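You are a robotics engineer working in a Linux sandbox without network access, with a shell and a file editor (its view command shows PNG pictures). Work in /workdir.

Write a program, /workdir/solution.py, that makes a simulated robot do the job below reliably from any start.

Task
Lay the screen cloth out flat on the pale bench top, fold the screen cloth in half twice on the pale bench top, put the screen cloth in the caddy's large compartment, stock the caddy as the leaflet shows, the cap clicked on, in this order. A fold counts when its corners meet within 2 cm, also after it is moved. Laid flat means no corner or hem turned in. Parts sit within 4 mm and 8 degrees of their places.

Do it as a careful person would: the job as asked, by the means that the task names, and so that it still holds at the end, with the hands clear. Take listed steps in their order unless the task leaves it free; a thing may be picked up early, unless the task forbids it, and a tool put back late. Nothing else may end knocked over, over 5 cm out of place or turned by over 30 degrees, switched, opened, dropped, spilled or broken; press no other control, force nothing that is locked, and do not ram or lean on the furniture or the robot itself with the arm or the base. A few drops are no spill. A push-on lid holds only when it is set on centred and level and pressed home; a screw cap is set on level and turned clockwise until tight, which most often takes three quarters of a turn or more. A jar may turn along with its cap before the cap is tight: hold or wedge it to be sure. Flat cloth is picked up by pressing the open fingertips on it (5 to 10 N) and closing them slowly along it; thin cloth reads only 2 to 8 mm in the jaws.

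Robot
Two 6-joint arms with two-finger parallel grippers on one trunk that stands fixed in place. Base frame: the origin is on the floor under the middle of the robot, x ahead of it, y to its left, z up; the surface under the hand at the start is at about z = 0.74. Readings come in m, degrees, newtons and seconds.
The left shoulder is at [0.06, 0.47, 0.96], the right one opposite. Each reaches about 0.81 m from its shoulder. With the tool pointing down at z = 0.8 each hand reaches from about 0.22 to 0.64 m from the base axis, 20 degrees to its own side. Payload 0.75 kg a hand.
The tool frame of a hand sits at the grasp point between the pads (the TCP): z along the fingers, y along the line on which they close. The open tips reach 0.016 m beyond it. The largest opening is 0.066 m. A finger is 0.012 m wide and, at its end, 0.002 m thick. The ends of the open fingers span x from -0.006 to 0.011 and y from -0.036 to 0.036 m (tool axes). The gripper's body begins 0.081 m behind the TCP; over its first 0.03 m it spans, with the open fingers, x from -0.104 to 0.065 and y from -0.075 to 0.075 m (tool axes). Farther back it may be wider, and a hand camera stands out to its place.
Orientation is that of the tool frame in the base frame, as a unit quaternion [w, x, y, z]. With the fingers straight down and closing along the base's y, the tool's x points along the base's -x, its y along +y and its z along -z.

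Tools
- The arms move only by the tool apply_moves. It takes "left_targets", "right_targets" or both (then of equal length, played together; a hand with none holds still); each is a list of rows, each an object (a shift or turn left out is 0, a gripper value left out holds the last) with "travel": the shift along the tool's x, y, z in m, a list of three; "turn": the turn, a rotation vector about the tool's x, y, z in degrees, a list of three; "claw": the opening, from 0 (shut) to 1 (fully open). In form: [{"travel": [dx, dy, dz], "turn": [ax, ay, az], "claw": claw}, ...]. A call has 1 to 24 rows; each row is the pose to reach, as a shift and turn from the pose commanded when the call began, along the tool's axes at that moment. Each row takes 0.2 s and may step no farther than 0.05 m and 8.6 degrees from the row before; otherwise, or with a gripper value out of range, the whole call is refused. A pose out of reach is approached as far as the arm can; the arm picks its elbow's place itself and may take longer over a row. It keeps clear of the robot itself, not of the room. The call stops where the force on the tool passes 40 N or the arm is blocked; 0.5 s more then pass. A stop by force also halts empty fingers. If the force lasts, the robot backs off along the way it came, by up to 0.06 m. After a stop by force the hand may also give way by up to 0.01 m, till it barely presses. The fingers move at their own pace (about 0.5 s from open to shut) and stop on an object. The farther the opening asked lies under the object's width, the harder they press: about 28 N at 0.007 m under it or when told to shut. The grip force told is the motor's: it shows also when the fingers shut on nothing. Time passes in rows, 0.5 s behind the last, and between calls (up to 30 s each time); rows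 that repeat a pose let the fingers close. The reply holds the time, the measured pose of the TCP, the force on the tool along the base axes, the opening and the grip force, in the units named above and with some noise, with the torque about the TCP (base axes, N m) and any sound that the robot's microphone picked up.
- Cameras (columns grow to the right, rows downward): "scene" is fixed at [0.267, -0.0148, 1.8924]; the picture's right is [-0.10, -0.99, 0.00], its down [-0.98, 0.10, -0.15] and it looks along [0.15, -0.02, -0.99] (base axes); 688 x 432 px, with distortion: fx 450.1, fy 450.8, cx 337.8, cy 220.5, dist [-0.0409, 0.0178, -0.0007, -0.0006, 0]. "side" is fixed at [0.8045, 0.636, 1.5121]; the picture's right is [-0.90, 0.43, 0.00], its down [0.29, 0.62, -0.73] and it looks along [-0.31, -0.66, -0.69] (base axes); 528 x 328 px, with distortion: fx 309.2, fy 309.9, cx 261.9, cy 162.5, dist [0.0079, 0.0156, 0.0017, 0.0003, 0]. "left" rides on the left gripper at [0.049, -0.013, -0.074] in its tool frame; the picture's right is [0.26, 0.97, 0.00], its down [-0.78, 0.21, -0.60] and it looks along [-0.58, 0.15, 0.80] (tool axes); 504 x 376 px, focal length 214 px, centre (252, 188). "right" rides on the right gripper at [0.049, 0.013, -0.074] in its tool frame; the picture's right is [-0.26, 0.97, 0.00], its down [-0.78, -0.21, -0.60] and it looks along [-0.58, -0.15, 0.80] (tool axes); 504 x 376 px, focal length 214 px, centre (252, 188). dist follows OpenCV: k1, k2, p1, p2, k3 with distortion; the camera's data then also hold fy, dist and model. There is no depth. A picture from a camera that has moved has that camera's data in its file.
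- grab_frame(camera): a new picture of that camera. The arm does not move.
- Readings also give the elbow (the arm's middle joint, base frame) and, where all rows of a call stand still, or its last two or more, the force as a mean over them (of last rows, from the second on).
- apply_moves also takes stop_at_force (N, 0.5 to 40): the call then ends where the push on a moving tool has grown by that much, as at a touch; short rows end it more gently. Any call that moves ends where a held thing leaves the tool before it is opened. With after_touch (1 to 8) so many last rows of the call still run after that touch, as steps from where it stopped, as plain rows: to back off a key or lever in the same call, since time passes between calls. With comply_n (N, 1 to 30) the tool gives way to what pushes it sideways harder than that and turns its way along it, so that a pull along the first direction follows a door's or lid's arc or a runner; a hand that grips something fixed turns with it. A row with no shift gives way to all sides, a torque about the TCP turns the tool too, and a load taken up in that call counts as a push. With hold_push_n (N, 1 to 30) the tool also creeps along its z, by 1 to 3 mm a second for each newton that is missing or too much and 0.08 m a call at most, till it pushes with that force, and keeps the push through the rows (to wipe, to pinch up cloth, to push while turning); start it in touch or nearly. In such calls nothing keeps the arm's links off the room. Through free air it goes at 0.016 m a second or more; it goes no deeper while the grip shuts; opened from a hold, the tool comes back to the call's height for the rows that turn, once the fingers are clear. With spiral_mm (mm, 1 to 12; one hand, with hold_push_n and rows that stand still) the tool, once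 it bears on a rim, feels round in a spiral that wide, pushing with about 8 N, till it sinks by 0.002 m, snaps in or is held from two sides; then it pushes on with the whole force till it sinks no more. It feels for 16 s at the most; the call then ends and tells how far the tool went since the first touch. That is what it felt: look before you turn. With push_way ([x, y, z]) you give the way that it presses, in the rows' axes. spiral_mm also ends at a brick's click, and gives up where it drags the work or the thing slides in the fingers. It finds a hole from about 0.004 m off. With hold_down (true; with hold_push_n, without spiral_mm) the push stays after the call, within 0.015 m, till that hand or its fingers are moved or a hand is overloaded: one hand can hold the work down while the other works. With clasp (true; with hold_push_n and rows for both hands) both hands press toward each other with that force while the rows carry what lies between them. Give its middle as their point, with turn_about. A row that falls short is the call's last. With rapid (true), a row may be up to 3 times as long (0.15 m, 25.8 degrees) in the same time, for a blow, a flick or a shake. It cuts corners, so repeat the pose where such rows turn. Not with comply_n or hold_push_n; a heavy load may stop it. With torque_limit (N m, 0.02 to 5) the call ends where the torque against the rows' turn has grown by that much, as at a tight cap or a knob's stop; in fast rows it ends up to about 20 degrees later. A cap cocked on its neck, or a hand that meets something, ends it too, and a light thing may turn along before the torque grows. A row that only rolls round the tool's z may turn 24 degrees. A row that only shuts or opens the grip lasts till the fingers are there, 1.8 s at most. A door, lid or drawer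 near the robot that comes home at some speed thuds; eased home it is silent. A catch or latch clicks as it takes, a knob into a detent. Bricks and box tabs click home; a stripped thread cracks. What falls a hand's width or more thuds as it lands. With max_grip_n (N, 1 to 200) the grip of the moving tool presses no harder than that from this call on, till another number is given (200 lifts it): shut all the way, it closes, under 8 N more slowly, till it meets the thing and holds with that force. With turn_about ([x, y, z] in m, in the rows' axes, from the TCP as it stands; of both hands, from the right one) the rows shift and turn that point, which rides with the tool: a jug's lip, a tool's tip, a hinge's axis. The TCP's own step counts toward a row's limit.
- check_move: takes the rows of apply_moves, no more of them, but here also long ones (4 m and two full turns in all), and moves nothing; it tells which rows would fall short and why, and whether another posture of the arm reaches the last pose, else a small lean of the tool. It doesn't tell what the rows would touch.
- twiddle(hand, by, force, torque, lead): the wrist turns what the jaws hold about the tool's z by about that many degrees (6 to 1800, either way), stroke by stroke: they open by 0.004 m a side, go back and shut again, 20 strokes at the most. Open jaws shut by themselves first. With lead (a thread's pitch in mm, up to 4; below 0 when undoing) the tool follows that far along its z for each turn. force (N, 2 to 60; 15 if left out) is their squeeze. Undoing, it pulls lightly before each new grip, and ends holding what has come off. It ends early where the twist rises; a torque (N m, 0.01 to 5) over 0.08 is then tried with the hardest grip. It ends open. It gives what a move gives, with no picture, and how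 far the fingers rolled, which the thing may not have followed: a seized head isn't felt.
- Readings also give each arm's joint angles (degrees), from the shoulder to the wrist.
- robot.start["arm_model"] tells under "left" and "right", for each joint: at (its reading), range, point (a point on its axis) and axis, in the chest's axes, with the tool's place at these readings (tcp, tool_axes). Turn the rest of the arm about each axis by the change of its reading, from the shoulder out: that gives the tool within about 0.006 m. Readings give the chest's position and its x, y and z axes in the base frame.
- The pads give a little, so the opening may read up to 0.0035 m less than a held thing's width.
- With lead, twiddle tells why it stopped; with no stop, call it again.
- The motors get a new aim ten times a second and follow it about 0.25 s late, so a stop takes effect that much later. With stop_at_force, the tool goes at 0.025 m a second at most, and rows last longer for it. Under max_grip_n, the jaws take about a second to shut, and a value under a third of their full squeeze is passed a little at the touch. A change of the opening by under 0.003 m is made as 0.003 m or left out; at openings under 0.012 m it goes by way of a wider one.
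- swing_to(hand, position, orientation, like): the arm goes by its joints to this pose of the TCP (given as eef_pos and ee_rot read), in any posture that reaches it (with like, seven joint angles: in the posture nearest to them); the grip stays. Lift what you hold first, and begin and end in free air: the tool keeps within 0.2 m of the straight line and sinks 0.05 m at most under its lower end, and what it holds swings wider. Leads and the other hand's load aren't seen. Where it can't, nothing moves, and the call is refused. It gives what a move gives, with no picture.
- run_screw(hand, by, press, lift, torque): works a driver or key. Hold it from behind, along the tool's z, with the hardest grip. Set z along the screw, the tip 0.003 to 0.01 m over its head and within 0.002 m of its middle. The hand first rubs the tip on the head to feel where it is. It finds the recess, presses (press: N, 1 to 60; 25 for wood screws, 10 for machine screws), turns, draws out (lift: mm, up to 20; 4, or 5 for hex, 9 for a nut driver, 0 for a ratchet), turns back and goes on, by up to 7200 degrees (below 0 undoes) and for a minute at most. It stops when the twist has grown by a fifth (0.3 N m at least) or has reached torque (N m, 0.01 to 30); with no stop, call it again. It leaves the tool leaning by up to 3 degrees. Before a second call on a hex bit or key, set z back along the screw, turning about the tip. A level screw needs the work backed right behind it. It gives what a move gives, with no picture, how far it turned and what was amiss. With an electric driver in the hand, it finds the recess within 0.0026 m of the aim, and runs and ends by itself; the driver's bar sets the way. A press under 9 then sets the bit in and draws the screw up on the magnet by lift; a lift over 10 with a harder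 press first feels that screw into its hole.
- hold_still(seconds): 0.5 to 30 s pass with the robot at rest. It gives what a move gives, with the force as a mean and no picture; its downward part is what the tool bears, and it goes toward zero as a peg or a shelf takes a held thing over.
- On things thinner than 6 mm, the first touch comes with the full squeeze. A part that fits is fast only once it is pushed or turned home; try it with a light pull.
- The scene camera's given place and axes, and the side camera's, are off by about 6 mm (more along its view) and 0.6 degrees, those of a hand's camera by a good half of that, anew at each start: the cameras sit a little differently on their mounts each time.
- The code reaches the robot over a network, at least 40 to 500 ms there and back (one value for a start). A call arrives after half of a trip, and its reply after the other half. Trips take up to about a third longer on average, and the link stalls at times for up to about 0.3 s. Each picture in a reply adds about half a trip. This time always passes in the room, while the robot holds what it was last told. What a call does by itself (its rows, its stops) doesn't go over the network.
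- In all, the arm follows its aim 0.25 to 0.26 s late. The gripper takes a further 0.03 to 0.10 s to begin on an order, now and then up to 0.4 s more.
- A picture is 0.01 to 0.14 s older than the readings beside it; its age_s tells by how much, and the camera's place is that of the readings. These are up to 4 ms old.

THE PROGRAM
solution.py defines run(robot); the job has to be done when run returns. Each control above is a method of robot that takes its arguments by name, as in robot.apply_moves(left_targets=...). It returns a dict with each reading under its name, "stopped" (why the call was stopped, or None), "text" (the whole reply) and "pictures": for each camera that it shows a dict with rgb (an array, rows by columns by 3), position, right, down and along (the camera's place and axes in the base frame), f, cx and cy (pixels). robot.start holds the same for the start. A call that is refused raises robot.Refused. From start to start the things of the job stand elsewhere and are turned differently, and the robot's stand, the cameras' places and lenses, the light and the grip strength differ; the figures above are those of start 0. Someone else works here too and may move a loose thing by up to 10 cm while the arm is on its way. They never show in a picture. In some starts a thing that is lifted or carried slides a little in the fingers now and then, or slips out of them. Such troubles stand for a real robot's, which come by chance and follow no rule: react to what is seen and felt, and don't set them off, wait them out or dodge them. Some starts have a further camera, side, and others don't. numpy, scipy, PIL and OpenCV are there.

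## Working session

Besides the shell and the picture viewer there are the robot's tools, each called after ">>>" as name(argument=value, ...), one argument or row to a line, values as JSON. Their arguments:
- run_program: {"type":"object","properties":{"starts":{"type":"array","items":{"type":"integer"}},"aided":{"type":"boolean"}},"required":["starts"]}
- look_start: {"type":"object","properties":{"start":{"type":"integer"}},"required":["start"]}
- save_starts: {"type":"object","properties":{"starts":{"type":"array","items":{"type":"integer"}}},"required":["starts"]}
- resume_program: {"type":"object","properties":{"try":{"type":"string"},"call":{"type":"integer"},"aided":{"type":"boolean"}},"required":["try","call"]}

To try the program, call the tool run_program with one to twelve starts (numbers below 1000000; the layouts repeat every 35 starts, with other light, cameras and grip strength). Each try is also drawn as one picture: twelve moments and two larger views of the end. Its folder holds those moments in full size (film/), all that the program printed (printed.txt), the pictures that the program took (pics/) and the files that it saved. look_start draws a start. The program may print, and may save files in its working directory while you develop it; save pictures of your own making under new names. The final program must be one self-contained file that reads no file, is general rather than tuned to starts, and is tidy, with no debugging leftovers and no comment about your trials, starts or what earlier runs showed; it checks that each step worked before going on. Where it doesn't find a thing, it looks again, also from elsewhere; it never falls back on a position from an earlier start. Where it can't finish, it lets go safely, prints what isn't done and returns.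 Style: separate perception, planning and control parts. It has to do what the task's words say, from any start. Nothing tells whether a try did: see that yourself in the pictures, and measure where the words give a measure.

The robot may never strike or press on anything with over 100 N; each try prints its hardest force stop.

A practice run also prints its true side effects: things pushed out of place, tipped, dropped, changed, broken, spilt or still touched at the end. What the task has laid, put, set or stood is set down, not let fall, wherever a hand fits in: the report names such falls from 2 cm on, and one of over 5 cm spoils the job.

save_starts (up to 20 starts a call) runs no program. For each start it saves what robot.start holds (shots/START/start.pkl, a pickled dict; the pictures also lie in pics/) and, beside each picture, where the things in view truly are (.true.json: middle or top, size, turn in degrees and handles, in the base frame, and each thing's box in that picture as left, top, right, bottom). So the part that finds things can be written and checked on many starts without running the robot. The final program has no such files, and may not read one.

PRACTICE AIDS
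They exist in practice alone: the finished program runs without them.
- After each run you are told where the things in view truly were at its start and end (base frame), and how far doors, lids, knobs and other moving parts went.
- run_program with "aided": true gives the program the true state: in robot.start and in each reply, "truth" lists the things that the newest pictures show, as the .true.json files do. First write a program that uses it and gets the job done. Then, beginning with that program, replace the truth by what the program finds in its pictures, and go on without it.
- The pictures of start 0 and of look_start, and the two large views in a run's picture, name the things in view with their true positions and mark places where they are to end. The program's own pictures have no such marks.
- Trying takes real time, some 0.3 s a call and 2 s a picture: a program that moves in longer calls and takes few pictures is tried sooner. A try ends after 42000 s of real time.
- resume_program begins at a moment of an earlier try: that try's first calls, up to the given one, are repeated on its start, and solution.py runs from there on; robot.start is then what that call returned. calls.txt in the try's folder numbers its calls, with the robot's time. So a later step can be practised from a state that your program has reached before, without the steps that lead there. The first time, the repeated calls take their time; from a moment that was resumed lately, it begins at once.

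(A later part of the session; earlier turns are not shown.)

```bash
cd /workdir; cat src/31_plan_hands.py src/32_plan_parts.py
```

```text
# ======================================================================================
# Planning: pinches, and ways for one or two hands that hold the cloth
# ======================================================================================

PINCH_OPENING = 0.035
ROW_STEP = 0.03
WRIST_REACH = 0.592


def lean_to_reach(side, tips, hand=HAND + TIP[2], reach=WRIST_REACH):
    """How far the fingers must lean away from the shoulder to bring their tips to these points; 180 out of reach."""
    way = np.asarray(tips) - SHOULDER[side]
    share = (length(way) ** 2 + hand ** 2 - reach ** 2) / (2 * hand * length(way))
    lean = np.degrees(np.arctan2(way[..., 2], length(way[..., :2])) + np.arcsin(np.clip(share, -1, 1)))
    return np.where(share < 0.99, lean, 180.0)


def reaching(errors, tip, yaw, tilt=0.0, roll=0.0):
    """A pose with the fingers tilted towards the heading yaw and rolled to the right of it,
    and leaning outwards no more than they must; or None."""
    radial = rot_z(heading(tip - SHOULDER[errors.side]))
    axes = radial.T @ hand_axes(yaw, tilt) @ rot_x(roll)
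    out, across, up = axes[:, 2] * (HAND + TIP[2])
    least = lean_to_reach(errors.side, tip, np.hypot(out, up), np.sqrt(WRIST_REACH ** 2 - across ** 2))
    for lean in np.arange(max(least - np.degrees(np.arctan2(out, -up)), 0), 95, 2.0):
        pose = Pose.with_tip(tip, radial @ rot_y(-lean) @ axes)
        if reach_left(errors, pose) > 1.5:
            return pose
    return None


def level_tilt(side, tip, yaw):
    """The least tilt with which level fingertips reach a point; 0 if there is none."""
    tilts = np.array(sorted(range(-32, 42, 2), key=abs))
    wrists = [Pose.with_tip(tip, hand_axes(yaw, tilt)).point([0, 0, -HAND]) for tilt in tilts]
    return float(tilts[np.argmax(length(np.array(wrists) - SHOULDER[side]) < WRIST_REACH)])


def filled_in(keys, turning=6.0):
    """Rows from key to key; a key is x, y, z, a heading, and anything else that changes evenly."""
    keys = np.array(keys, float)
    counts = np.maximum(length(np.diff(keys[:, :3], axis=0)) / ROW_STEP, abs(np.diff(keys[:, 3])) / turning).astype(int) + 1
    return np.vstack([np.linspace(a, b, count + 1)[1:] for a, b, count in zip(keys, keys[1:], counts)])


def hand_path(errors, rows):
    """Poses for rows of x, y, z, yaw, tilt and perhaps roll; None if one is out of reach."""
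    path = []
    for row in rows:
        path.append(reaching(errors, np.array(row[:3]), *row[3:]))
        if path[-1] is None:
            return None
    return path


def bar_tip(side, key):
    """Where a hand's tips are for a key of the bar: the middle, heading and length of the line from left to right."""
    return np.r_[key[:2] + MIRROR[side] * key[4] / 2 * direction(key[3]), key[2]]


def bar_paths(errors, keys, twists, tilts=(0, 0)):
    """Poses of both hands for keys of the bar. Near the bench they tilt further, if that keeps the fingertips level."""
    paths = {}
    low = np.array(keys)[:, 2] < BENCH_Z + 0.05
    level = [max([tilt] + [level_tilt(side, bar_tip(side, key), key[3] + twists[side]) for key in np.array(keys)[low]], key=abs)
             for side, tilt in zip(SIDES, tilts)]
    rows = filled_in(np.c_[keys, np.where(low[:, None], level, tilts)])
    for i, side in enumerate(SIDES):
        paths[side] = hand_path(errors[side], [[*bar_tip(side, row), row[3] + twists[side], row[5 + i]] for row in rows])
        if paths[side] is None:
            return None
    return paths


def paths_clear(paths, solids, margin=0.003):
    """Whether there are paths, and hands with shut fingers keep clear of each other and of the solids on them."""
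    if paths is None or None in paths.values():
        return False
    some = {side: path[::-2] for side, path in paths.items()}
    return (all(clearance(hand_balls(pose, 0.004), solids) > margin for path in some.values() for pose in path)
            and (len(some) == 1 or paths_apart(some) > 0.008))


@dataclass
class Spot:
    """A place on the cloth to pinch. The fingers raise a ridge with this heading, give or take the slack."""
    place: np.ndarray
    ridge: float
    slack: float = 30.0
    opening: float = PINCH_OPENING
    floor: float = BENCH_Z


@dataclass
class Pinch:
    """A way to pinch a spot with both fingertips on the bench."""
    place: np.ndarray
    yaw: float
    tilt: float
    opening: float
    cost: float = 0.0
    floor: float = BENCH_Z
    roll: float = 0.0

    def above(self, height):
        """The pose with the fingertips' lowest edge so high over the floor."""
        lowest = 0.005 * abs(np.sin(np.radians(self.tilt)))
        return Pose.with_tip(at_height(self.place, self.floor + height + lowest), hand_axes(self.yaw, self.tilt) @ rot_x(self.roll))

    def dipping(self, way, angle):
        """The same with the hand rolled, so that the finger on the side of the heading way is the lower."""
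        return replace(self, roll=angle * np.sign(wrap(way - self.yaw)))

    def key(self, height):
        return [*self.place, self.floor + height, self.yaw, self.tilt]

    def hovering(self, errors):
        return reaching(errors, at_height(self.place, SAFE_Z), self.yaw, self.tilt)

    def possible(self, errors, solids):
        return (all(reach_left(errors, self.above(height)) > 1 for height in (-0.004, 0.035))
                and self.hovering(errors) is not None
                and all(clearance(hand_balls(self.above(height), self.opening + 0.004), solids) > 0.003
                        for height in (0, 0.03, 0.07)))


def pinches(errors, spot, solids):
    """The ways for one hand to pinch a spot, best first."""
    found, radial = [], heading(spot.place - SHOULDER[errors.side][:2])
    if lean_to_reach(errors.side, at_height(spot.place, BENCH_Z)) > 42:
        return found
    for flip, off in itertools.product((0, 180), np.arange(-90, 90, 15.0)):
        yaw = radial + wrap(spot.ridge + flip + off - radial)
        least = level_tilt(errors.side, at_height(spot.place, BENCH_Z), yaw)
        for tilt in (least + np.copysign(more, least) for more in (0, 12, 24)) if abs(off) <= spot.slack else ():
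            cost = (off / 40) ** 2 + (tilt / 35) ** 2 + ((yaw - radial) / 200) ** 2
            option = Pinch(spot.place, yaw, tilt, spot.opening, cost, spot.floor)
            if abs(tilt) < 42 and option.possible(errors, solids):
                found.append(option)
                break
    return sorted(found, key=lambda option: option.cost)


def both_fit(errors, grips):
    """Whether the hands can come to their pinches together."""
    over = {side: grip.hovering(errors[side]) for side, grip in grips.items()}
    return (min(arms_apart(over), arms_apart({side: grip.above(0) for side, grip in grips.items()})) > 0.016
            and transit({side: stowed(side) for side in SIDES}, over, 0.25) is not None)


def pinch_pairs(errors, spots, solids):
    """The ways to pinch two spots, the first with the left hand, best first."""
    left = pinches(errors["left"], spots[0], solids)
    right = pinches(errors["right"], spots[1], solids) if left else []
    for pair in sorted(itertools.product(left, right), key=lambda pair: pair[0].cost + pair[1].cost):
        if both_fit(errors, dict(zip(SIDES, pair))):
            yield dict(zip(SIDES, pair))


def bar_between(grips, height=0.0):
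    """The key of the bar between two pinches, and each hand's yaw against it."""
    left, right = (grips[side].place for side in SIDES)
    way = -90 + wrap(heading(right - left) + 90)
    return np.r_[(left + right) / 2, BENCH_Z + height, way, length(right - left)], {side: grips[side].yaw - way for side in SIDES}


def room_at(bench, places):
    """How far places on the bench are from its edges and from the things on it."""
    solids = [bench.tray, bench.caddy, *bench.standing()]
    return np.min([solid.beside(places) - 0.06 * (solid.top > CARRY_Z) for solid in solids]
                  + [places[..., 0] - bench.corner[0] + 0.005, bench.corner[0] + 0.46 - places[..., 0]], axis=0)


def over_work_area(errors, bench, z):
    place = bench.work_area().middle / 2 + [0.18, 0.01 - 0.05 * MIRROR[errors.side]]
    return reaching(errors, at_height(place, z), heading(place - SHOULDER[errors.side][:2]))


def paying_out(hang, end=0.008):
    """Ways back from the end, and heights, along which a hanging cloth first grazes the bench and is then paid out."""
    return [(hang + 0.04, hang + 0.012), (hang - 0.025, hang - 0.02), (0.42 * hang, max(0.55 * hang, end + 0.03)), (0.0, end)]


@dataclass
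class Trail:
    """How a hanging cloth is to be laid down behind the fingertips."""
    steps: list             # the fingertips' ways back from the end, and their heights
    shape: list             # the cloth's outline about the end: ahead, to the left
    ways: dict              # the headings in which the fingertips may travel, each with a cost
    rate: object = None     # gives further costs for ends and a heading, if it matters where the cloth lies

    def keys(self, end, way, *rest):
        return np.array([[*(end - back * direction(way)), BENCH_Z + height, *rest] for back, height in self.steps])

    def sites(self, bench, sides, gap=0.0):
        """Costs, ends and headings, best first."""
        grid = Grid(bench.place(0.02, 0.84), bench.place(0.42, 0.26), 0.0125)
        ends, sites = grid.xy.reshape(-1, 2), []
        outline = resampled(np.array(self.shape), 0.03)
        for way, cost in self.ways.items():
            room = room_at(bench, ends[:, None] + outline @ rot_z(way)[:2, :2].T).min(1)
            cost = cost + (self.rate(ends, way) if self.rate else 0) + (np.maximum(0.022 - room, 0) / 0.012) ** 2
            for side, (back, height) in itertools.product(sides, (self.steps[0], (0, 0.008))):
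                tips = ends - back * direction(way) + [0, -MIRROR[side] * gap / 2] @ rot_z(wrap(way, 180))[:2, :2].T
                lean = np.maximum(lean_to_reach(side, at_height(tips, BENCH_Z + height)), 0)
                cost = cost + (lean / (25 if back == 0 else 60)) ** 2 + 50 * (lean > (42 if back == 0 else 90))
                cost = cost + (np.maximum(tips[:, 0] - bench.corner[0] - 0.44, 0) / 0.01) ** 2 + (np.maximum(0.23 - tips[:, 0], 0) / 0.02) ** 2
            sites += [(cost[i], ends[i], way) for i in np.argsort(cost)[:40:5]]
        return sorted(sites, key=lambda site: site[0])


# ======================================================================================
# Planning: taking a part from one place to another
# ======================================================================================

PADS = np.array([TIP[0], 0.0, 0.0])          # midway between the pads, in tool axes
CARRY_Z = BENCH_Z + 0.044                    # a foot at this height passes over the tray and the caddy
OVER_CADDY_Z = BENCH_Z + 0.053


def wide_opening(part):
    return min(part.grip_width + 0.022, FULL_OPENING)


def narrow_opening(part):
    return min(max(part.grip_width + 0.012, 0.03), FULL_OPENING)


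def grasp_pose(sighting, yaw, lean):
    """The hand on a part. The lean is that against the part's axis; on a lying part the yaw is 0 or 180."""
    frame = np.eye(3) if sighting.standing else rot_z(heading(sighting.axis)) @ rot_y(sighting.tilt)
    axes = frame @ hand_axes(yaw, lean)
    pose = Pose(sighting.at(sighting.part.grip_height) - axes @ PADS, axes)
    floor = (sighting.balls() @ [0, 0, 1, -1]).min()
    too_low = floor + 0.002 - (pose.tip[2] - 0.005 * abs(axes[2, 0]))
    return pose.shifted(axes[:, 2] * max(too_low, 0) / axes[2, 2])


def drawn_back(pose, z=SAFE_Z - 0.012):
    """The pose from which the hand comes in along its fingers, with its tips above all that stands near."""
    shift = pose.axes[:, 2] * max(z - pose.tip[2], 0.04) / min(pose.axes[2, 2], -0.5)
    return pose.shifted(np.minimum(shift, [0.02, 1, 1]))


def grasp_cost(errors, pose, opening, solids, cloth):
    """What speaks against a grasp and the way to it; None if it cannot be made."""
    way = [Pose(place, pose.axes) for place in np.linspace(pose.place, drawn_back(pose).place, 5)]
    spare = min(reach_left(errors, step) for step in (way[0], way[-1], pose.shifted(UP * 0.05)))
    if spare < 2:
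        return None
    balls = np.vstack([hand_balls(step, opening) for step in way])
    room = clearance(balls, solids)
    if room < 0.002 or (pose.point(HAND_BALLS[:, :3])[:, 2] - HAND_BALLS[:, 3]).min() < BENCH_Z + 0.006:
        return None
    fingers = pose.point(TIP + np.outer([-1, 1], [0, opening / 2, 0]))
    on_cloth = max(cloth.depth(fingers).max() + 0.012, 0) if cloth else 0
    twist = wrap(heading(-pose.axes[:, 0]) - heading(pose.place - SHOULDER[errors.side]))
    return (max(0.02 - room, 0) / 0.01) ** 2 + (max(12 - spare, 0) / 10) ** 2 + on_cloth / 0.01 + (twist / 120) ** 2


def grasps(errors, sighting, lean, opening, solids, cloth=None):
    """The costs and the yaws of the grasps with a given lean, best first."""
    yaws = range(0, 360, 15) if sighting.standing else [0 if lean > 0 else 180]
    costs = [(grasp_cost(errors, grasp_pose(sighting, yaw, lean), opening, solids, cloth), yaw) for yaw in yaws]
    return sorted(option for option in costs if option[0] is not None)


def can_turn(errors, start, goal):
    """Whether the wrist can follow from one pose to the other with a part that is kept level."""
    return all(reach_left(errors, pose) > 1.5 for pose in level_path(errors.side, start, goal, [])[::2])


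@dataclass
class Transfer:
    """How one hand takes a part and where it brings it."""
    side: str
    lean: float
    take_yaw: float
    goal: Sighting
    put_yaw: float
    cost: float


def plan_transfer(errors, bench, sighting, goals, failed=()):
    """The best way to take a part to the first of the goals that can be reached; None if none can."""
    part, solids = sighting.part, bench.solids(without=[sighting.part])
    to_stand = bool(goals) and goals[0].standing
    leans = part.leans if sighting.standing else (52, 58, -48, -54) if to_stand else (90, -90, 70, -70, 110, -110, 52, -52, 128)
    takes = []
    for lean in leans:
        tries = sum((plan.side, plan.lean) == (errors.side, lean) for plan in failed)
        for cost, yaw in grasps(errors, sighting, lean, wide_opening(part), solids, bench.cloth)[:6]:
            hand = grasp_pose(sighting, yaw, lean)
            lifted = raising_path(errors, hand, sighting, solids) if to_stand and not sighting.standing else [hand.shifted(UP * 0.044)]
            takes += [(lean, yaw, cost + 2 * tries, lifted[-1])] if lifted else []
    for goal in goals if takes else ():
        on_bottle = goal.foot[2] > CARRY_Z
        around_goal = bench.solids(without=[part, BOTTLE]) if on_bottle else solids
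        puts = {lean: grasps(errors, goal, lean, narrow_opening(part), around_goal) for lean in {take[0] for take in takes}}
        plans = [(Transfer(errors.side, lean, yaw, goal, put_yaw, cost + put_cost + (lean / (11 if on_bottle else 40)) ** 2), hand)
                 for lean, yaw, cost, hand in takes for put_cost, put_yaw in puts[lean]]
        for plan, hand in sorted(plans, key=lambda item: item[0].cost)[:80]:
            if can_turn(errors, hand, grasp_pose(goal, plan.put_yaw, plan.lean).shifted(UP * 0.044)):
                return plan
    return None


def raising_path(errors, hand, held, solids):
    """A way to lift a lying part and stand it upright in the air; None if there is none."""
    raised = hand.shifted(UP * 0.045)
    upright = Sighting(held.part, at_height(raised.point(PADS), CARRY_Z), UP)
    goals = [pose_to_put(hand, held, upright, yaw) for yaw in range(0, 360, 20)]
    for goal in sorted(goals, key=lambda goal: length(turn_vector(hand.axes.T @ goal.axes))):
        path = straight(raised, goal, 0.08) if reach_left(errors, goal) > 6 else []
        if path and all(reach_left(errors, pose) > 1 and clearance(loaded_balls(hand, held, pose), solids) > 0.003
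                        for pose in path[::-2]):
            return straight(hand, raised, 0.08) + path
    return None


def loaded_balls(hand, held, pose):
    """A hand and the part that it holds, when the hand has gone to another pose."""
    return np.vstack([hand_balls(pose, held.part.grip_width), held.carried(hand, pose).balls()])


def pose_to_put(hand, held, goal, yaw):
    """The hand's pose that brings the part it holds upright to a goal, with the fingers closing across the yaw."""
    across = unit(np.cross(hand.axes[:, 1], held.axis))
    now = np.array([across, np.cross(held.axis, across), held.axis]).T
    axes = rot_z(yaw) @ now.T @ hand.axes
    return Pose(goal.foot - axes @ hand.local(held.foot), axes)


def level_path(side, start, goal, vias, speed=0.16):
    """Poses that turn only about the upright while the hand goes by way of some places."""
    swivel = lambda pose: wrap(heading(pose.axes[:, 1]) - 90 - heading(pose.place - SHOULDER[side]))
    turn = swivel(goal) - swivel(start) + heading(goal.place - SHOULDER[side]) - heading(start.place - SHOULDER[side])
    places = np.array([start.place, *vias, goal.place])
    way = np.r_[0, np.cumsum(length(np.diff(places, axis=0)) + 1e-6)]
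    rest = turn_vector((rot_z(turn) @ start.axes).T @ goal.axes)
    count = int(max(way[-1] / (speed * ROW_TIME), abs(turn) / 7) * 1.6) + 2
    return [Pose(np.array([np.interp(t * way[-1], way, column) for column in places.T]),
                 rot_z(t * turn) @ start.axes @ turn_matrix(t * rest)) for t in eased(count)]


def carry_path(errors, hand, held, goal, solids):
    """A way for a hand with a part: low, round what stands in the way, else over it. None if there is none."""
    solids = [solid for solid in solids if solid.top > CARRY_Z]
    room = lambda pose: clearance(loaded_balls(hand, held, pose), solids)
    ends = [(end.place, min(room(end) - 0.001, 0.002)) for end in (hand, goal)]

    def fits(path, margin):
        return all(reach_left(errors, pose) > 0.5 and
                   room(pose) > min(margin, *(least + 0.4 * length(pose.place - place) for place, least in ends))
                   for pose in path[len(path) // 2::2] + path[:len(path) // 2:2])

    z = max(hand.place[2], goal.place[2])
    detour = lambda via: length(via - hand.place) + length(via - goal.place)
    vias = sorted((np.array([x, y, z]) for x in np.arange(0.28, 0.67, 0.048) for y in np.arange(-0.62, 0.5, 0.06)), key=detour)
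    over = hand.place[2] + SAFE_Z - 0.02 - held.foot[2]
    routes = [[]] + [[via] for via in vias[:70]] + [[at_height(hand.place, over), at_height(goal.place, over)]]
    for margin, route in itertools.product((0.018, 0.006), routes):
        path = level_path(errors.side, hand, goal, route)
        if fits(path, margin):
            return path
    return None


def free_spots(bench, part, keep_out, cost):
    """Places on the bench where a part could stand with room for a hand round it, cheapest first."""
    spots = np.array([bench.place(back, right) for back in np.arange(0.06, 0.42, 0.02) for right in np.arange(0.07, 1.11, 0.02)])
    solids = bench.solids(without=[part])
    room = np.min([solid.beside(spots) - (0.025 if solid.top < CARRY_Z else 0.045) for solid in solids], 0)
    free = room > part.grip_width / 2
    for solid in keep_out:
        free &= solid.beside(spots) > 0
    if bench.cloth:
        free &= bench.cloth.depth(spots) < -0.015 - bench.berth
    spots = spots[free][np.argsort(cost(spots[free]) - 2 * np.minimum(room[free], 0.05))]
    chosen = []
    for spot in spots:
        if len(chosen) < 8 and all(length(spot - other) > 0.035 for other in chosen):
            chosen.append(spot)
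    return [resting(part, spot, BENCH_Z) for spot in chosen]


def plan_shift(errors, bench, sighting, keep_out, cost):
    """How to stand a part on the cheapest free spot; else how to lay it where it can be stood up. None if neither works."""
    part, failed = sighting.part, bench.failed[sighting.part]
    too_far = lambda side, spots, slack: 20 * np.maximum(abs(length(spots - SHOULDER[side][:2]) - 0.44) - slack, 0)
    for side in SIDES:
        goals = free_spots(bench, part, keep_out, lambda spots: cost(spots) + too_far(side, spots, 0.17))
        plan = plan_transfer(errors[side], bench, sighting, goals, failed)
        if plan:
            return plan
    for side in () if sighting.standing else SIDES:
        spots = free_spots(bench, part, [], lambda spots: length(spots - sighting.middle[:2]) + too_far(side, spots, 0.06))
        for spot, bearing in itertools.product(spots, range(0, 360, 45)):
            goal = resting(part, spot.foot, BENCH_Z, bearing)
            plan = plan_transfer(errors[side], bench, sighting, [goal], failed)
            if plan and plan_transfer(errors[side], bench, goal, [spot]):
                return plan
    return None


def peeping_pose(rig_arm, bench, hand, held, view, pose, solids):
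    """A pose close to the given one from which the camera sees the rim of the held part's socket past the part."""
    mount, best = rig_arm.camera_on_hand(), None
    for shift in sorted(itertools.product((0, 0.02, -0.02), (0, -0.025, 0.025, -0.045, 0.045)), key=length):
        there = pose.shifted(at_height(shift, 0))
        load, balls = held.carried(hand, there), loaded_balls(hand, held, there)
        if reach_left(rig_arm, there) > 1.5 and clearance(balls, [solid for solid in solids if solid.top > CARRY_Z]) > 0.006:
            seen = view.without(False)
            seen.pose = Pose(there.point(mount.place), there.axes @ mount.axes)
            share = rim_in_view(bench.without_seated(hide(seen, load, margin=5)), bench.caddy, held.part).mean()
            if best is None or share > best[0] + 0.1:
                best = share, there
    return best[1] if best else pose
```

```bash
cd /workdir/dev; cat > a56.py <<'E'
import sys,glob,re,numpy as np
R=[]
for run in sys.argv[1:]:
  for d in sorted(glob.glob('/workdir/runs/%s_start*'%run)):
    last=None;fz=''
    for l in open(d+'/log.txt'):
        if 'FLATZ' in l: fz=l.split('FLATZ')[1].strip()
        if 'LAYERS' in l: last=l
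        if re.search('STEP fold it in half (True|False)',l) and last:
            u,v,z=[np.array(x.split(),float) for x in re.findall(r'[uvz] \[([-\d ]+)\]',last)]
            print(d[14:],l.split()[-3],'du R %3.0f L %3.0f  dv R %3.0f L %3.0f'%(u[0]-u[1],u[3]-u[2],v[0]-v[1],v[3]-v[2]),z,last.split('share')[1].strip(),fz)
            if 'True' in l: R.append([u[0]-u[1],u[3]-u[2],v[0]-v[1],v[3]-v[2]])
print(np.mean(R,0),np.std(R,0))
E
python3 a56.py 084 103
```

```text
084_start41 True du R   7 L  -1  dv R  -1 L   3 [16.  9.  5.  8.] 1.95 [150.6, 294.7] 
084_start41 False du R  42 L   1  dv R  12 L  -3 [ 5.  1.  1. 14.] 1.97 [152.4, 298.1] 
084_start43 True du R   3 L   4  dv R   0 L  -2 [2. 1. 7. 9.] 1.98 [152.7, 296.9] 
084_start43 True du R   1 L   2  dv R  -2 L   1 [5. 1. 1. 6.] 1.94 [150.3, 296.9] 
084_start43 True du R   4 L   3  dv R  -4 L   3 [3. 1. 1. 3.] 2.00 [150.3, 298.0] 
084_start44 True du R   4 L  -1  dv R   1 L   6 [6. 5. 1. 3.] 1.99 [149.2, 296.3] 
084_start44 False du R  -1 L -26  dv R -17 L -12 [12.  2.  1.  1.] 2.01 [155.6, 307.1] 
084_start46 True du R   5 L  -3  dv R  -4 L   5 [12.  2.  1. 10.] 2.01 [151.7, 297.8] 
084_start46 True du R   2 L  -2  dv R  -4 L   2 [3. 1. 5. 7.] 1.99 [151.1, 296.4] 
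084_start47 True du R   2 L   5  dv R  -2 L   0 [2. 2. 1. 8.] 1.99 [152.1, 295.8] 
084_start47 True du R  -5 L   3  dv R  -5 L   1 [18.  8.  1.  5.] 1.97 [150.0, 295.8] 
084_start48 True du R   6 L  -9  dv R   0 L   6 [5. 1. 1. 9.] 1.99 [149.2, 298.9] 
084_start48 True du R   4 L   2  dv R   2 L  -1 [3. 1. 1. 6.] 1.98 [147.3, 298.2] 
084_start50 False du R  -1 L  20  dv R  12 L   9 [10.  3.  1.  2.] 1.99 [150.9, 303.2] 
084_start50 True du R   6 L  -5  dv R   5 L  11 [14. 11.  1. 16.] 1.99 [150.9, 298.6] 
084_start51 True du R  -3 L   0  dv R  -3 L   2 [12.  8.  2.  4.] 1.99 [150.7, 296.5] 
084_start51 True du R  -2 L   1  dv R  -3 L  -1 [8. 6. 1. 6.] 1.98 [150.6, 297.8] 
084_start56 True du R  -1 L -13  dv R  -9 L  -1 [ 7.  2. 14.  4.] 1.98 [148.7, 298.3] 
084_start59 False du R   0 L  -4  dv R   7 L   9 [2. 1. 8. 5.] 2.04 [151.6, 301.9] 
084_start59 False du R  -1 L   2  dv R  -1 L   4 [5. 1. 1. 2.] 2.00 [149.0, 300.5] 
084_start64 True du R   4 L   0  dv R   3 L   3 [12.  1.  4. 10.] 2.00 [152.2, 297.4] 
084_start67 True du R   0 L   5  dv R  -2 L  -1 [6. 5. 1. 7.] 1.96 [151.0, 297.4] 
103_start100 True du R  -1 L   2  dv R  -1 L  -6 [4. 1. 2. 6.] 2.01 [151.3, 301.3] [2.0, 10.0, 2.0, 5.0] bar -82
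103_start100 True du R   1 L   6  dv R  -4 L  -2 [10.  5.  4. 14.] 2.03 [150.6, 301.6] [7.0, 1.0, 4.0, 1.0] bar -84
103_start101 True du R  -1 L   6  dv R  -3 L  -1 [ 5.  2.  1. 11.] 1.98 [148.5, 297.0] [4.0, 1.0, 6.0, 7.0] bar -91
103_start104 True du R  -2 L  12  dv R   7 L   7 [3. 1. 4. 1.] 2.00 [150.7, 302.9] [2.0, 2.0, 1.0, 1.0] bar -83
103_start104 True du R  -1 L   3  dv R  -2 L  -3 [ 4.  2.  3. 15.] 1.97 [151.3, 294.9] [1.0, 2.0, 4.0, 7.0] bar -82
103_start70 True du R   0 L  -6  dv R  -3 L   0 [6. 2. 1. 3.] 2.02 [150.1, 297.6] [2.0, 1.0, 1.0, 1.0] bar -87
103_start70 True du R   9 L   5  dv R  -3 L  -2 [6. 1. 1. 5.] 1.94 [146.7, 297.8] [3.0, 6.0, 9.0, 5.0] bar -89
103_start70 True du R   1 L   3  dv R  -1 L   0 [5. 4. 5. 7.] 1.98 [149.1, 297.1] [2.0, 1.0, 2.0, 2.0] bar -86
103_start71 True du R   4 L   4  dv R  -1 L   0 [8. 6. 1. 1.] 1.97 [148.4, 298.1] [1.0, 2.0, 4.0, 1.0] bar -86
103_start71 False du R   6 L   2  dv R   4 L   1 [6. 1. 2. 5.] 1.93 [147.0, 297.7] [6.0, 3.0, 4.0, 3.0] bar -83
103_start71 True du R   6 L   4  dv R   3 L  -4 [9. 5. 3. 6.] 1.99 [148.9, 297.1] [3.0, 5.0, 1.0, 2.0] bar -86
103_start72 True du R   6 L   3  dv R  -5 L  -4 [5. 1. 1. 4.] 1.93 [149.8, 297.1] [2.0, 3.0, 3.0, 1.0] bar -83
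103_start72 True du R   3 L   5  dv R  -1 L  -2 [11.  3.  1.  4.] 2.01 [150.0, 298.5] [4.0, 3.0, 5.0, 3.0] bar -82
103_start75 True du R   3 L   0  dv R   2 L   2 [5. 2. 6. 8.] 2.00 [150.8, 297.8] [1.0, 2.0, 1.0, 4.0] bar -87
103_start75 True du R   1 L   3  dv R   6 L   3 [9. 6. 1. 1.] 2.00 [149.3, 300.0] [8.0, 1.0, 8.0, 1.0] bar -88
103_start75 False du R   6 L  23  dv R   4 L   6 [4. 1. 1. 7.] 1.97 [147.7, 301.5] [5.0, 10.0, 1.0, 6.0] bar -90
103_start75 False du R  10 L  32  dv R   7 L  13 [3. 1. 1. 8.] 1.99 [151.1, 300.4] [6.0, 8.0, 1.0, 6.0] bar -88
103_start75 True du R  -4 L   3  dv R  -1 L   3 [13.  9.  1.  6.] 1.98 [149.2, 298.6] [7.0, 1.0, 4.0, 1.0] bar -84
103_start84 True du R  -5 L   1  dv R   3 L   9 [19.  1.  1.  5.] 2.00 [151.2, 298.8] [12.0, 14.0, 9.0, 6.0] bar -79
103_start93 True du R  -5 L   2  dv R  -5 L   3 [17.  1.  4.  5.] 2.03 [151.0, 298.2] [11.0, 7.0, 1.0, 1.0] bar -84
103_start98 True du R  -2 L   2  dv R  -6 L  -6 [6. 1. 3. 7.] 1.96 [148.7, 299.8] [4.0, 5.0, 1.0, 1.0] bar -85
[ 1.42857143  1.4        -1.22857143  0.97142857] [3.6354266  4.49253349 3.44827671 3.84325542]
```

```bash
cd /workdir/dev; cat ed.py; cat > e_.py <<'E'
from ed import *
sub('src/34_plan_folds.py',
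("RIDGE_LIFT = 0.03  ","RIDGE_LIFT = 0.015 "),("tilt - 37, 0.042, roll","tilt - 37, 0.04, roll"),
("first = Pinch(fold + 0.015 * inward, yaw","first = Pinch(fold + 0.015 * inward + 0.0012 * direction(yaw + 90), yaw"))
sub('src/51_cloth_skills.py',("grip.above(0.012), speed=0.08","grip.above(0.01), speed=0.08"))
sub('src/50_control.py',('''        """In free air, trim the command until the hand is at its goal."""''','''        """Trim the command until the hand is at its goal, unless it is so far off that something must be in its way."""'''),
("if length(arm.pose.tip - arm.goal.tip) < tolerance:","if not tolerance < length(arm.pose.tip - arm.goal.tip) < 0.009:"))
s=open('/workdir/src/22_cloth_view.py').read()
s=s[:s.index('def corner_rise')]+'''def corner_rise(views, corner, way):
    """How far a corner stands above the bench: the more aslant of two views shows it jutting out farther the way that it looks.
    Also whether it stands up with its tip; one that curls under looks blunt."""
    along, across = np.mgrid[-0.04:0.05:0.0005, -0.036:0.036:0.001]
    places = at_height(corner + np.dstack([along, across]) @ rot_z(way)[:2, :2].T, CLOTH_Z)
    edges = np.array([np.where(sample(yellowness(view), view.project(places)) > 0.15, along, along[0]).max(0) for view in views])
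    juts, tip = edges.max(1), edges[1].argmax()
    slants = [((corner - view.pose.place[:2]) @ direction(way) + jut) / (view.pose.place[2] - CLOTH_Z) for view, jut in zip(views, juts)]
    log('sharp', mm(juts[1] - edges[1].take([tip - 16, tip + 16], mode="clip")), mm(juts))  #D
    return 0.003 + (juts[1] - juts[0]) / (slants[1] - slants[0]), edges[1].take([tip - 16, tip + 16], mode="clip").max() < juts[1] - 0.011
'''
a=s.index('    def jut(self'); b=s.index('    def sides(self')
s=s[:a]+s[b:]
a=s.index('    def corner_towards'); b=s.index('    def sides(self')
s=s[:a]+'''    def corner_towards(self, way):
        """The corner that lies farthest in a direction, and by how much the cloth falls short of it."""
        corner = max(self.full_corners(), key=lambda corner: corner @ way)
        return corner, -self.depth(corner)[0]

'''+s[b:]
open('/workdir/src/22_cloth_view.py','w').write(s)
s=open('/workdir/src/33_plan_cloth.py').read()
a=s.index('def peeks'); b=s.index('def plan_slide')
s=s[:a]+'''def plan_peek(errors, bench, corner):
    """How to bring a hand's camera low over the cloth, looking out across a corner: the hand, its heading,
    and its poses above and below; or None."""
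    outward = corner - bench.cloth.middle
    for turn, side in itertools.product((0, -10, 10, -20, 20), sorted(SIDES, key=lambda side: unit(SHOULDER[side][:2] - corner) @ outward)):
        yaw = heading(outward) + turn
        poses = hand_path(errors[side], [[*(corner - 0.085 * direction(yaw)), z, yaw, 32] for z in (SAFE_Z, BENCH_Z + 0.065)])
        if poses and clearance(hand_balls(poses[1], FULL_OPENING), bench.solids()) > 0.005:
            return side, yaw, *poses
    return None


'''+s[b:]
open('/workdir/src/33_plan_cloth.py','w').write(s)
E
python3 e_.py; python3 build.py; cat > a57.py <<'E'
from a23 import *
n=0
for f in files('103')[::5]:
    b,V,d=loadc(f)
    if not lies_flat(b.cloth,TUCK): continue
    o=f[18:].ljust(26)
    for w in (45,-45,135,-135):
        c,l=b.cloth.corner_towards(direction(w)); p=plan_peek(ERR,b,c)
        if not p: o+=' | none          '; continue
        cam=p[3].point(CAMERA_PLACE[p[0]]); 
        o+=' | %s %3d k%.1f %s'%(p[0][0],wrap(p[1]-heading(c-b.cloth.middle)),(c-cam[:2])@direction(p[1])/(cam[2]-CLOTH_Z),'T' if transit({s:stowed(s) for s in SIDES},{p[0]:p[2]},0.25) else '!')
    print(o)
E
python3 a57.py
```

```text
def sub(p,*pairs):
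    p='/workdir/'+p; s=open(p).read()
    for a,b in pairs:
        assert s.count(a)==1,(p,a,s.count(a)); s=s.replace(a,b)
    open(p,'w').write(s)
def cut(p,a,b,new):
    p='/workdir/'+p; s=open(p).read(); i=s.index(a); j=s.index(b,i) if b else len(s); open(p,'w').write(s[:i]+new+s[j:])

def rep(p,a,b): sub('src/'+p,(a,b))
start70/c989_f65.pkl       | r   0 k1.5 T | r   0 k1.5 T | r   0 k1.5 T | l   0 k2.8 T
start70/c1050_f70.pkl      | r   0 k1.5 T | r   0 k1.5 T | r   0 k1.5 T | r   0 k0.5 T
start71/c899_f56.pkl       | r   0 k1.7 T | r   0 k1.5 T | r   0 k1.5 T | l   0 k2.3 T
start72/c226_f6.pkl        | r   0 k1.5 T | r   0 k1.5 T | r   0 k1.5 T | l   0 k2.3 T
start72/c582_f31.pkl       | r   0 k1.5 T | r   0 k1.5 T | r   0 k1.5 T | l   0 k2.2 T
start72/c809_f46.pkl       | r   0 k1.5 T | r   0 k1.5 T | r   0 k1.5 T | l   0 k2.1 T
start72/c934_f56.pkl       | r   0 k1.5 T | r   0 k1.5 T | r   0 k1.5 T | l   0 k2.5 T
start75/c421_f23.pkl       | r   0 k1.5 T | l   0 k2.1 T | r   0 k1.5 T | l   0 k1.6 T
start75/c482_f28.pkl       | r   0 k1.5 T | r   0 k1.5 T | r   0 k1.5 T | l   0 k1.8 T
start75/c691_f43.pkl       | r   0 k1.5 T | r   0 k1.5 T | r   0 k1.5 T | l   0 k2.0 T
start75/c832_f53.pkl       | r   0 k1.5 T | l   0 k2.3 T | r   0 k1.5 T | l   0 k1.7 T
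start75/c951_f63.pkl       | r   0 k1.5 T | r   0 k1.5 T | r   0 k1.5 T | l   0 k1.9 T
start80/c414_f22.pkl       | r   0 k1.5 T | r   0 k1.5 T | r   0 k1.5 T | l   0 k2.4 T
start80/c1026_f72.pkl      | r   0 k1.5 T | r   0 k1.5 T | r   0 k1.5 T | l   0 k2.2 T
start84/c365_f15.pkl       | r   0 k1.5 T | r   0 k1.5 T | r   0 k1.5 T | r   0 k0.6 T
start84/c745_f45.pkl       | r   0 k1.5 T | r   0 k1.5 T | r   0 k1.5 T | r   0 k0.7 T
start88/c450_f20.pkl       | r   0 k1.5 T | r   0 k1.5 T | r   0 k1.5 T | l   0 k1.7 T
start88/c691_f40.pkl       | r   0 k1.6 T | r   0 k1.5 T | r   0 k1.5 T | l   0 k1.6 T
start88/c819_f50.pkl       | r   0 k1.5 T | r   0 k1.5 T | r   0 k1.5 T | l   0 k1.7 T
start88/c896_f55.pkl       | r   0 k1.7 T | r   0 k1.5 T | r   0 k1.5 T | l   0 k1.7 T
start88/c1025_f65.pkl      | r   0 k1.5 T | r   0 k1.5 T | r   0 k1.5 T | l   0 k1.7 T
start93/c354_f18.pkl       | r   0 k1.5 T | l   0 k1.8 T | r   0 k1.5 T | l   0 k1.6 T
start93/c428_f23.pkl       | r   0 k1.5 T | l   0 k1.9 T | r   0 k1.5 T | l   0 k1.6 T
start98/c251_f9.pkl        | r   0 k1.5 T | r   0 k1.5 T | r   0 k1.5 T | l   0 k1.8 T
start98/c319_f14.pkl       | r   0 k1.5 T | r   0 k1.5 T | r   0 k1.5 T | l   0 k1.9 T
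start100/c473_f24.pkl      | r   0 k1.5 T | r   0 k1.5 T | r   0 k1.5 T | l   0 k2.2 T
start100/c596_f34.pkl      | r   0 k1.5 T | r   0 k1.5 T | r   0 k1.5 T | l   0 k2.5 T
start100/c717_f44.pkl      | r   0 k1.5 T | r   0 k1.5 T | r   0 k1.5 T | l   0 k2.6 T
start100/c931_f59.pkl      | r   0 k1.5 T | r   0 k1.5 T | r   0 k1.5 T | l   0 k2.7 T
start101/c258_f9.pkl       | r   0 k1.5 T | r   0 k1.5 T | r   0 k1.5 T | l   0 k2.0 T
start101/c309_f14.pkl      | r   0 k1.5 T | r   0 k1.5 T | r   0 k1.5 T | l   0 k2.0 T
start101/c435_f24.pkl      | r   0 k1.5 T | r   0 k1.5 T | r   0 k1.5 T | l   0 k2.0 T
start101/c678_f44.pkl      | r   0 k1.5 T | r   0 k1.5 T | r   0 k1.5 T | l   0 k2.0 T
start104/c451_f15.pkl      | r   0 k1.5 T | l   0 k2.2 T | r   0 k1.5 T | l   0 k1.9 T
start104/c747_f35.pkl      | r   0 k1.5 T | l   0 k2.1 T | r   0 k1.5 T | l   0 k1.9 T
```

```bash
cd /workdir/dev; cat > e_.py <<'E'
from ed import *
cut('src/33_plan_cloth.py','def plan_peek','def plan_slide','''def plan_peek(errors, bench, corner):
    """How to bring a hand's camera low over the cloth, looking out across a corner: the hand, its heading,
    and its poses above and below; or None."""
    options = []
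    for turn, side, height in itertools.product((0, -15, 15), SIDES, (0.065, 0.095)):
        yaw = heading(corner - bench.cloth.middle) + turn
        poses = hand_path(errors[side], [[*(corner - 0.085 * direction(yaw)), z, yaw, 32] for z in (SAFE_Z, BENCH_Z + height)])
        if poses and clearance(hand_balls(poses[1], FULL_OPENING), bench.solids()) > 0.005:
            twist = wrap(yaw - heading(corner - SHOULDER[side][:2]))
            cost = abs(slant(poses[1].point(CAMERA_PLACE[side]), corner, yaw) - 1.5) + abs(poses[1].axes[2, 1]) + abs(turn) / 50 + abs(twist) / 400
            options += [(cost, (side, yaw, *poses))] * (cost < 1.2)
    return min(options, key=lambda option: option[0], default=(0, None))[1]


''')
cut('src/22_cloth_view.py','def corner_rise',None,'''def slant(camera, place, way):
    """How far a camera's line of sight to a place on the cloth runs towards a heading for each metre that it falls."""
    return (place - camera[:2]) @ direction(way) / (camera[2] - CLOTH_Z)


def corner_rise(views, corner, way):
    """How far a corner stands above the bench: the more aslant of two views shows it jutting out farther towards a heading.
    Also whether it stands up with its tip; one that curls under looks blunt."""
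    along, across = np.mgrid[-0.04:0.05:0.0005, -0.036:0.036:0.001]
    places = at_height(corner + np.dstack([along, across]) @ rot_z(way)[:2, :2].T, CLOTH_Z)
    edges = np.array([np.where(sample(yellowness(view), view.project(places)) > 0.15, along, along[0]).max(0) for view in views])
    juts = edges.max(1)
    slants = [slant(view.pose.place, corner + jut * direction(way), way) for view, jut in zip(views, juts)]
    beside = edges[1].take(edges[1].argmax() + np.array([-16, 16]), mode="clip")
    log('sharp', mm(juts[1] - beside), mm(juts), np.round(slants, 2))  #D
    return 0.003 + (juts[1] - juts[0]) / (slants[1] - slants[0]), beside.max() < juts[1] - 0.011
''')
cut('src/63_cloth_jobs.py','def stroke_corners','def smooth','''def peek(rig, bench, corner):
    """How far a corner stands up, and whether with its tip."""
    if not (plan := plan_peek(rig.errors, bench, corner)):
        log('NO PEEK')  #D
        return 0.0, False
    side, yaw, above, below = plan
    rig.fetch(side, above, FULL_OPENING)
    rig.move(side, below)
    seen = corner_rise((bench.scene, view := rig.look(side)), corner, yaw)
    rise_hook(rig, bench, view, corner, yaw, seen)  #D
    rig.move(side, above)
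    return seen


def stroke_corner(rig, bench, corner):
    if plan := plan_stroke(rig.errors, bench, corner):
        rig.stow(*(side for side in SIDES if side != plan[0]))
        stroke(rig, *plan)
        log('DID k', mm(corner))  #D
        look_at_cloth(rig, bench)
    return bool(plan)


def stroke_corners(rig, bench):
    """Stroke the corners that stand up or may lie turned over. One that curls under would only be made worse."""
    for way in bench.cloth.full_corners() - bench.cloth.middle:
        for strokes in range(3):
            corner, lack = bench.cloth.corner_towards(way)
            if bench.cloth.share < 0.93 or lack > 0.03:
                break
            rise, pointed = peek(rig, bench, corner)
            if not (pointed and rise > FLAT_RISE or lack > 0.0175 and not strokes) or not stroke_corner(rig, bench, corner):
                break


''')
cut('src/63_cloth_jobs.py','def ready_to_fold','def lay_flat','')
sub('src/63_cloth_jobs.py',("if ready_to_fold(rig, bench, progress):","if lies_flat(bench.cloth, progress.leeway) and lies_clear(bench) and plan_first_fold(rig.errors, bench):"),
('''            self.note_curl()

    def note_curl(self):
        self.near_misses''','''            self.near_misses'''),
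("FLAT_RISE, FOLDED_RISE = 0.0065, 0.0155       # how far the corner that ends on top may stand up","FLAT_RISE, FOLDED_RISE = 0.009, 0.0135        # how far a corner may stand above the bench"))
cut('src/64_fold_jobs.py','    if lies_folded(bench.cloth, 2) and not lay_corner','def put_in_caddy','''    for strokes in range(3):
        corner = bench.cloth.corner_towards(direction(bench.caddy.yaw + 45))[0]
        if not lies_folded(bench.cloth, 2) or peek(rig, bench, corner)[0] < FOLDED_RISE + 0.001 * strokes:
            return
        if strokes == 2 or not stroke_corner(rig, bench, corner):
            raise Mishap("the top corner stands off the others")


''')
cut('dev/dbg.py','def rise_hook',None,'''def rise_hook(rig,bench,view,corner,yaw,seen):
    shot(view,'peek'); z=None; i=None
    if 'screen cloth' in TRUTH:
        C=tc(); m=length(C[:,:2]-corner)<0.06; z=C[m,2]-BENCH_Z; i=(corner-C[m,:2])@direction(yaw)
    log('RISE',mm(seen[0]),'true',None if z is None else mm(z),'pointed',seen[1],'in',None if i is None else mm(i),'lack',mm(-bench.cloth.depth(corner)[0]),'yaw %.0f share %.2f'%(yaw,bench.cloth.share))
    pickle.dump(dict(view=pack(view),truth=dict(TRUTH),outline=bench.cloth.points,corner=corner,out=direction(yaw),scene=rig.scene_pose.place,sview=pack(bench.scene)),open('p%03d.pkl'%rig.robot.n,'wb'))
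''')
sub('dev/t12.py',("    measure_rise(rig,bench,direction(-45))\n",""),("; USE_TRUTH[0]=True",""))
E
python3 e_.py; python3 build.py; sed -i 's/\* (cost < 1.2)/if cost < 1.2 else []/' ../src/33_plan_cloth.py; python3 build.py; python3 a57.py | head -20; grep -n "def sample" -A8 ../src/10_geometry.py; cat dry.py | head -40
```

```text
start70/c989_f65.pkl       | r   0 k1.5 T | r   0 k1.5 T | r   0 k1.5 T | l  15 k1.4 T
start70/c1050_f70.pkl      | r   0 k1.5 T | r   0 k1.5 T | r   0 k1.5 T | l  15 k1.5 T
start71/c899_f56.pkl       | r   0 k1.3 T | r   0 k1.5 T | r   0 k1.5 T | r  15 k1.5 T
start72/c226_f6.pkl        | r   0 k1.5 T | r   0 k1.5 T | r   0 k1.5 T | l   0 k1.6 T
start72/c582_f31.pkl       | r   0 k1.5 T | r   0 k1.5 T | r   0 k1.5 T | l   0 k1.5 T
start72/c809_f46.pkl       | r   0 k1.5 T | r   0 k1.5 T | r   0 k1.5 T | l   0 k1.5 T
start72/c934_f56.pkl       | r   0 k1.5 T | r   0 k1.5 T | r   0 k1.5 T | l  15 k1.4 T
start75/c421_f23.pkl       | r   0 k1.5 T | l   0 k1.5 T | r   0 k1.5 T | l  15 k1.5 T
start75/c482_f28.pkl       | r   0 k1.5 T | r   0 k1.5 T | r   0 k1.5 T | l  15 k1.5 T
start75/c691_f43.pkl       | r   0 k1.5 T | r   0 k1.5 T | r   0 k1.5 T | l   0 k1.4 T
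start75/c832_f53.pkl       | r   0 k1.5 T | l   0 k1.5 T | r   0 k1.5 T | l  15 k1.5 T
start75/c951_f63.pkl       | r   0 k1.5 T | r   0 k1.5 T | r   0 k1.5 T | l  15 k1.6 T
start80/c414_f22.pkl       | r   0 k1.5 T | r   0 k1.5 T | r   0 k1.5 T | l  15 k1.4 T
start80/c1026_f72.pkl      | r   0 k1.5 T | r   0 k1.5 T | r   0 k1.5 T | l   0 k1.5 T
start84/c365_f15.pkl       | r   0 k1.5 T | r   0 k1.5 T | r   0 k1.5 T | l  15 k1.4 T
start84/c745_f45.pkl       | r   0 k1.5 T | r   0 k1.5 T | r   0 k1.5 T | r  15 k1.5 T
start88/c450_f20.pkl       | r   0 k1.5 T | r   0 k1.5 T | r   0 k1.5 T | l  15 k1.5 T
start88/c691_f40.pkl       | r   0 k1.6 T | l   0 k1.7 T | r   0 k1.5 T | l  15 k1.5 T
start88/c819_f50.pkl       | r   0 k1.5 T | r   0 k1.5 T | r   0 k1.5 T | l  15 k1.5 T
start88/c896_f55.pkl       | r   0 k1.7 T | r   0 k1.5 T | r   0 k1.5 T | l  15 k1.5 T
280:def sample(image, pixels):
281-    """Interpolated values of a one-channel image at (column, row) positions; 0 outside."""
282-    pixels = np.asarray(pixels, float)
283-    flat = pixels.reshape(-1, 2)
284-    values = map_coordinates(image.astype(np.float32, copy=False), [flat[:, 1], flat[:, 0]], order=1)
285-    return values.reshape(pixels.shape[:-1])
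286-
287-
288-def remap(image, pixels):
# kinematic stand-in for catching bugs: imports /workdir/solution.py
import sys,os,importlib.util,numpy as np
os.makedirs('/tmp/dry',exist_ok=True); os.chdir('/tmp/dry'); open('log.txt','w').close()
sp=importlib.util.spec_from_file_location('S','/workdir/solution.py'); S=importlib.util.module_from_spec(sp); sys.modules['S']=S; sp.loader.exec_module(S)
class Fake:
    class Refused(Exception): pass
    def __init__(s):
        s.p={k:S.stowed(k) for k in S.SIDES}; s.w={k:0.066 for k in S.SIDES}; s.t=0; s.C=[[0.28,0.03,0.741],[0.574,0.03,0.741],[0.574,-0.264,0.741],[0.28,-0.264,0.741]]; s.start=s.r()
    def r(s):
        d=dict(t=s.t,stopped=None,text='',truth=[dict(name='screen cloth',own_corners=s.C,top_z=0.75,lies_open=1)])
        for k in S.SIDES:
            p=S.forward(k,S.RIG[0].arms[k].aim) if S.RIG[0] and S.RIG[0].robot._r is s else s.p[k]
            d.update({k+'_eef_pos':p.place.tolist(),k+'_ee_rot':S.quaternion(p.axes),k+'_gripper_width':max(s.w[k],0.0032),k+'_contact_force':[0,0,0]})
        return d
    def apply_moves(s,**kw):
        for k in S.SIDES:
            rows=kw.get(k+'_targets')
            if rows:
                assert len(rows)<=24; n=len(rows)
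                for r in rows: s.w[k]=r.get('claw',s.w[k]/0.066)*0.066
        s.t+=0.2*n+0.9; return s.r()
    def swing_to(s,**kw): s.t+=1.5; return s.r()
    def hold_still(s,seconds): s.t+=seconds; return s.r()
    def grab_frame(s,camera):
        p=S.stowed('left'); a=p.axes@S.CAMERA_AXES['left']
        return {**s.r(),'pictures':{camera:dict(rgb=np.zeros((376,504,3),np.uint8),position=p.place,right=a[:,0],down=a[:,1],along=a[:,2],f=214,cx=252,cy=188)}}
def bench_at(dx=0,dy=0):
    b=S.Bench.__new__(S.Bench); b.corner=np.array([0.25+dx,0.48+dy]); b.tray=S.replace(S.TRAY,middle=np.array([0.33+dx,0.18+dy])); b.caddy=S.replace(S.CADDY,middle=np.array([0.5+dx,-0.435+dy])); b.cloth=None
    b.loose={S.BRUSH:S.resting(S.BRUSH,b.tray.middle,0.744)}; b.seated=[]; b.berth=0.045; b.failed={p:[] for p in S.PARTS}; b.fold_faces=None; return b
def rect(m,way,l,w): return S.Outline(np.array(m)+np.array([[l/2,w/2],[-l/2,w/2],[-l/2,-w/2],[l/2,-w/2]])@S.rot_z(way)[:2,:2].T)
_cf=S.Arm.command_for
def cf(a,pose):
    r=S.reach_left(a.errors,pose)
    if not r>=0: S.log('OUT OF REACH',a.side,S.mm(pose.tip),r)
    return _cf(a,pose)
S.Arm.command_for=cf
def make():
    S.RIG[0]=None; rig=S.begin(Fake()); rig.scene_pose=S.stowed('left')
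    for a in rig.arms.values(): a.in_step=True
    return rig
```

```bash
cd /workdir/dev; cat > e_.py <<'E'
from ed import *
sub('src/63_cloth_jobs.py',("        rig.stow(*(side for side in SIDES if side != plan[0]))\n",""),("rise > FLAT_RISE or","rise > FLAT_RISE + 0.0015 * strokes or"))
sub('src/51_cloth_skills.py',('''and down till they all but touch."""
''','''and down till they all but touch."""
    rig.stow(*(side for side in SIDES if side not in grips))
'''),("rig.travel({side: poses[0].shifted(UP * 0.14)}, openings={side: SCOOP_WIDTHS[0]})","rig.fetch(side, poses[0].shifted(UP * 0.14), SCOOP_WIDTHS[0])"))
E
python3 e_.py; python3 build.py; cat z.py; rm -f ../view/a.png; python3 z.py 5 '103_start98/s*_f2[89]_top.jpg' '103_start98/s*_f[345]?_top.jpg'
```

```text
# z.py cols file... : c*.pkl -> zoomed top view round the cloth with true corners; jpg as is
from a23 import *
from PIL import Image
import os
def zoomed(f,half=float(os.environ.get("H",0.17))):
    cell=half/189
    b,V,d=loadc(f); m=b.cloth.middle; g=Grid(m-half,m+half,cell)
    im=np.clip(cv2.remap(V.rgb.astype(np.float32),g.pixels(V,BENCH_Z+0.005),None,cv2.INTER_CUBIC),0,255).astype(np.uint8)
    for k,c in enumerate(d['truth'].get('screen cloth',{}).get('own_corners',[])):
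        p=tuple(int(v) for v in g.index(np.array(c))[::-1]); cv2.circle(im,p,3,(255,0,0),1); cv2.putText(im,str(k),(p[0]+4,p[1]-4+10*(k%2)),0,.4,(255,0,0),1)
    return im
cols=int(sys.argv[1]); ims=[]
for pat in sys.argv[2:]:
    for f in sorted(glob.glob('/workdir/runs/'+pat)):
        im=zoomed(f) if f.endswith('.pkl') else np.array(Image.open(f).convert('RGB'))
        s=min(376/im.shape[0],504/im.shape[1]); im=cv2.resize(im,None,fx=s,fy=s,interpolation=cv2.INTER_AREA)
        cv2.putText(im,'/'.join(f.split('/')[-2:])[:-4],(3,12),0,.42,(0,0,255),1); ims.append(im)
rows=[]
for i in range(0,len(ims),cols):
    rows.append(np.hstack([np.pad(x,((0,378-x.shape[0]),(0,2),(0,0))) for x in ims[i:i+cols]]))
W=max(r.shape[1] for r in rows); os.makedirs('/workdir/view',exist_ok=True)
Image.fromarray(np.vstack([np.pad(r,((0,0),(0,W-r.shape[1]),(0,0))) for r in rows])).save('/workdir/view/a.png')
```

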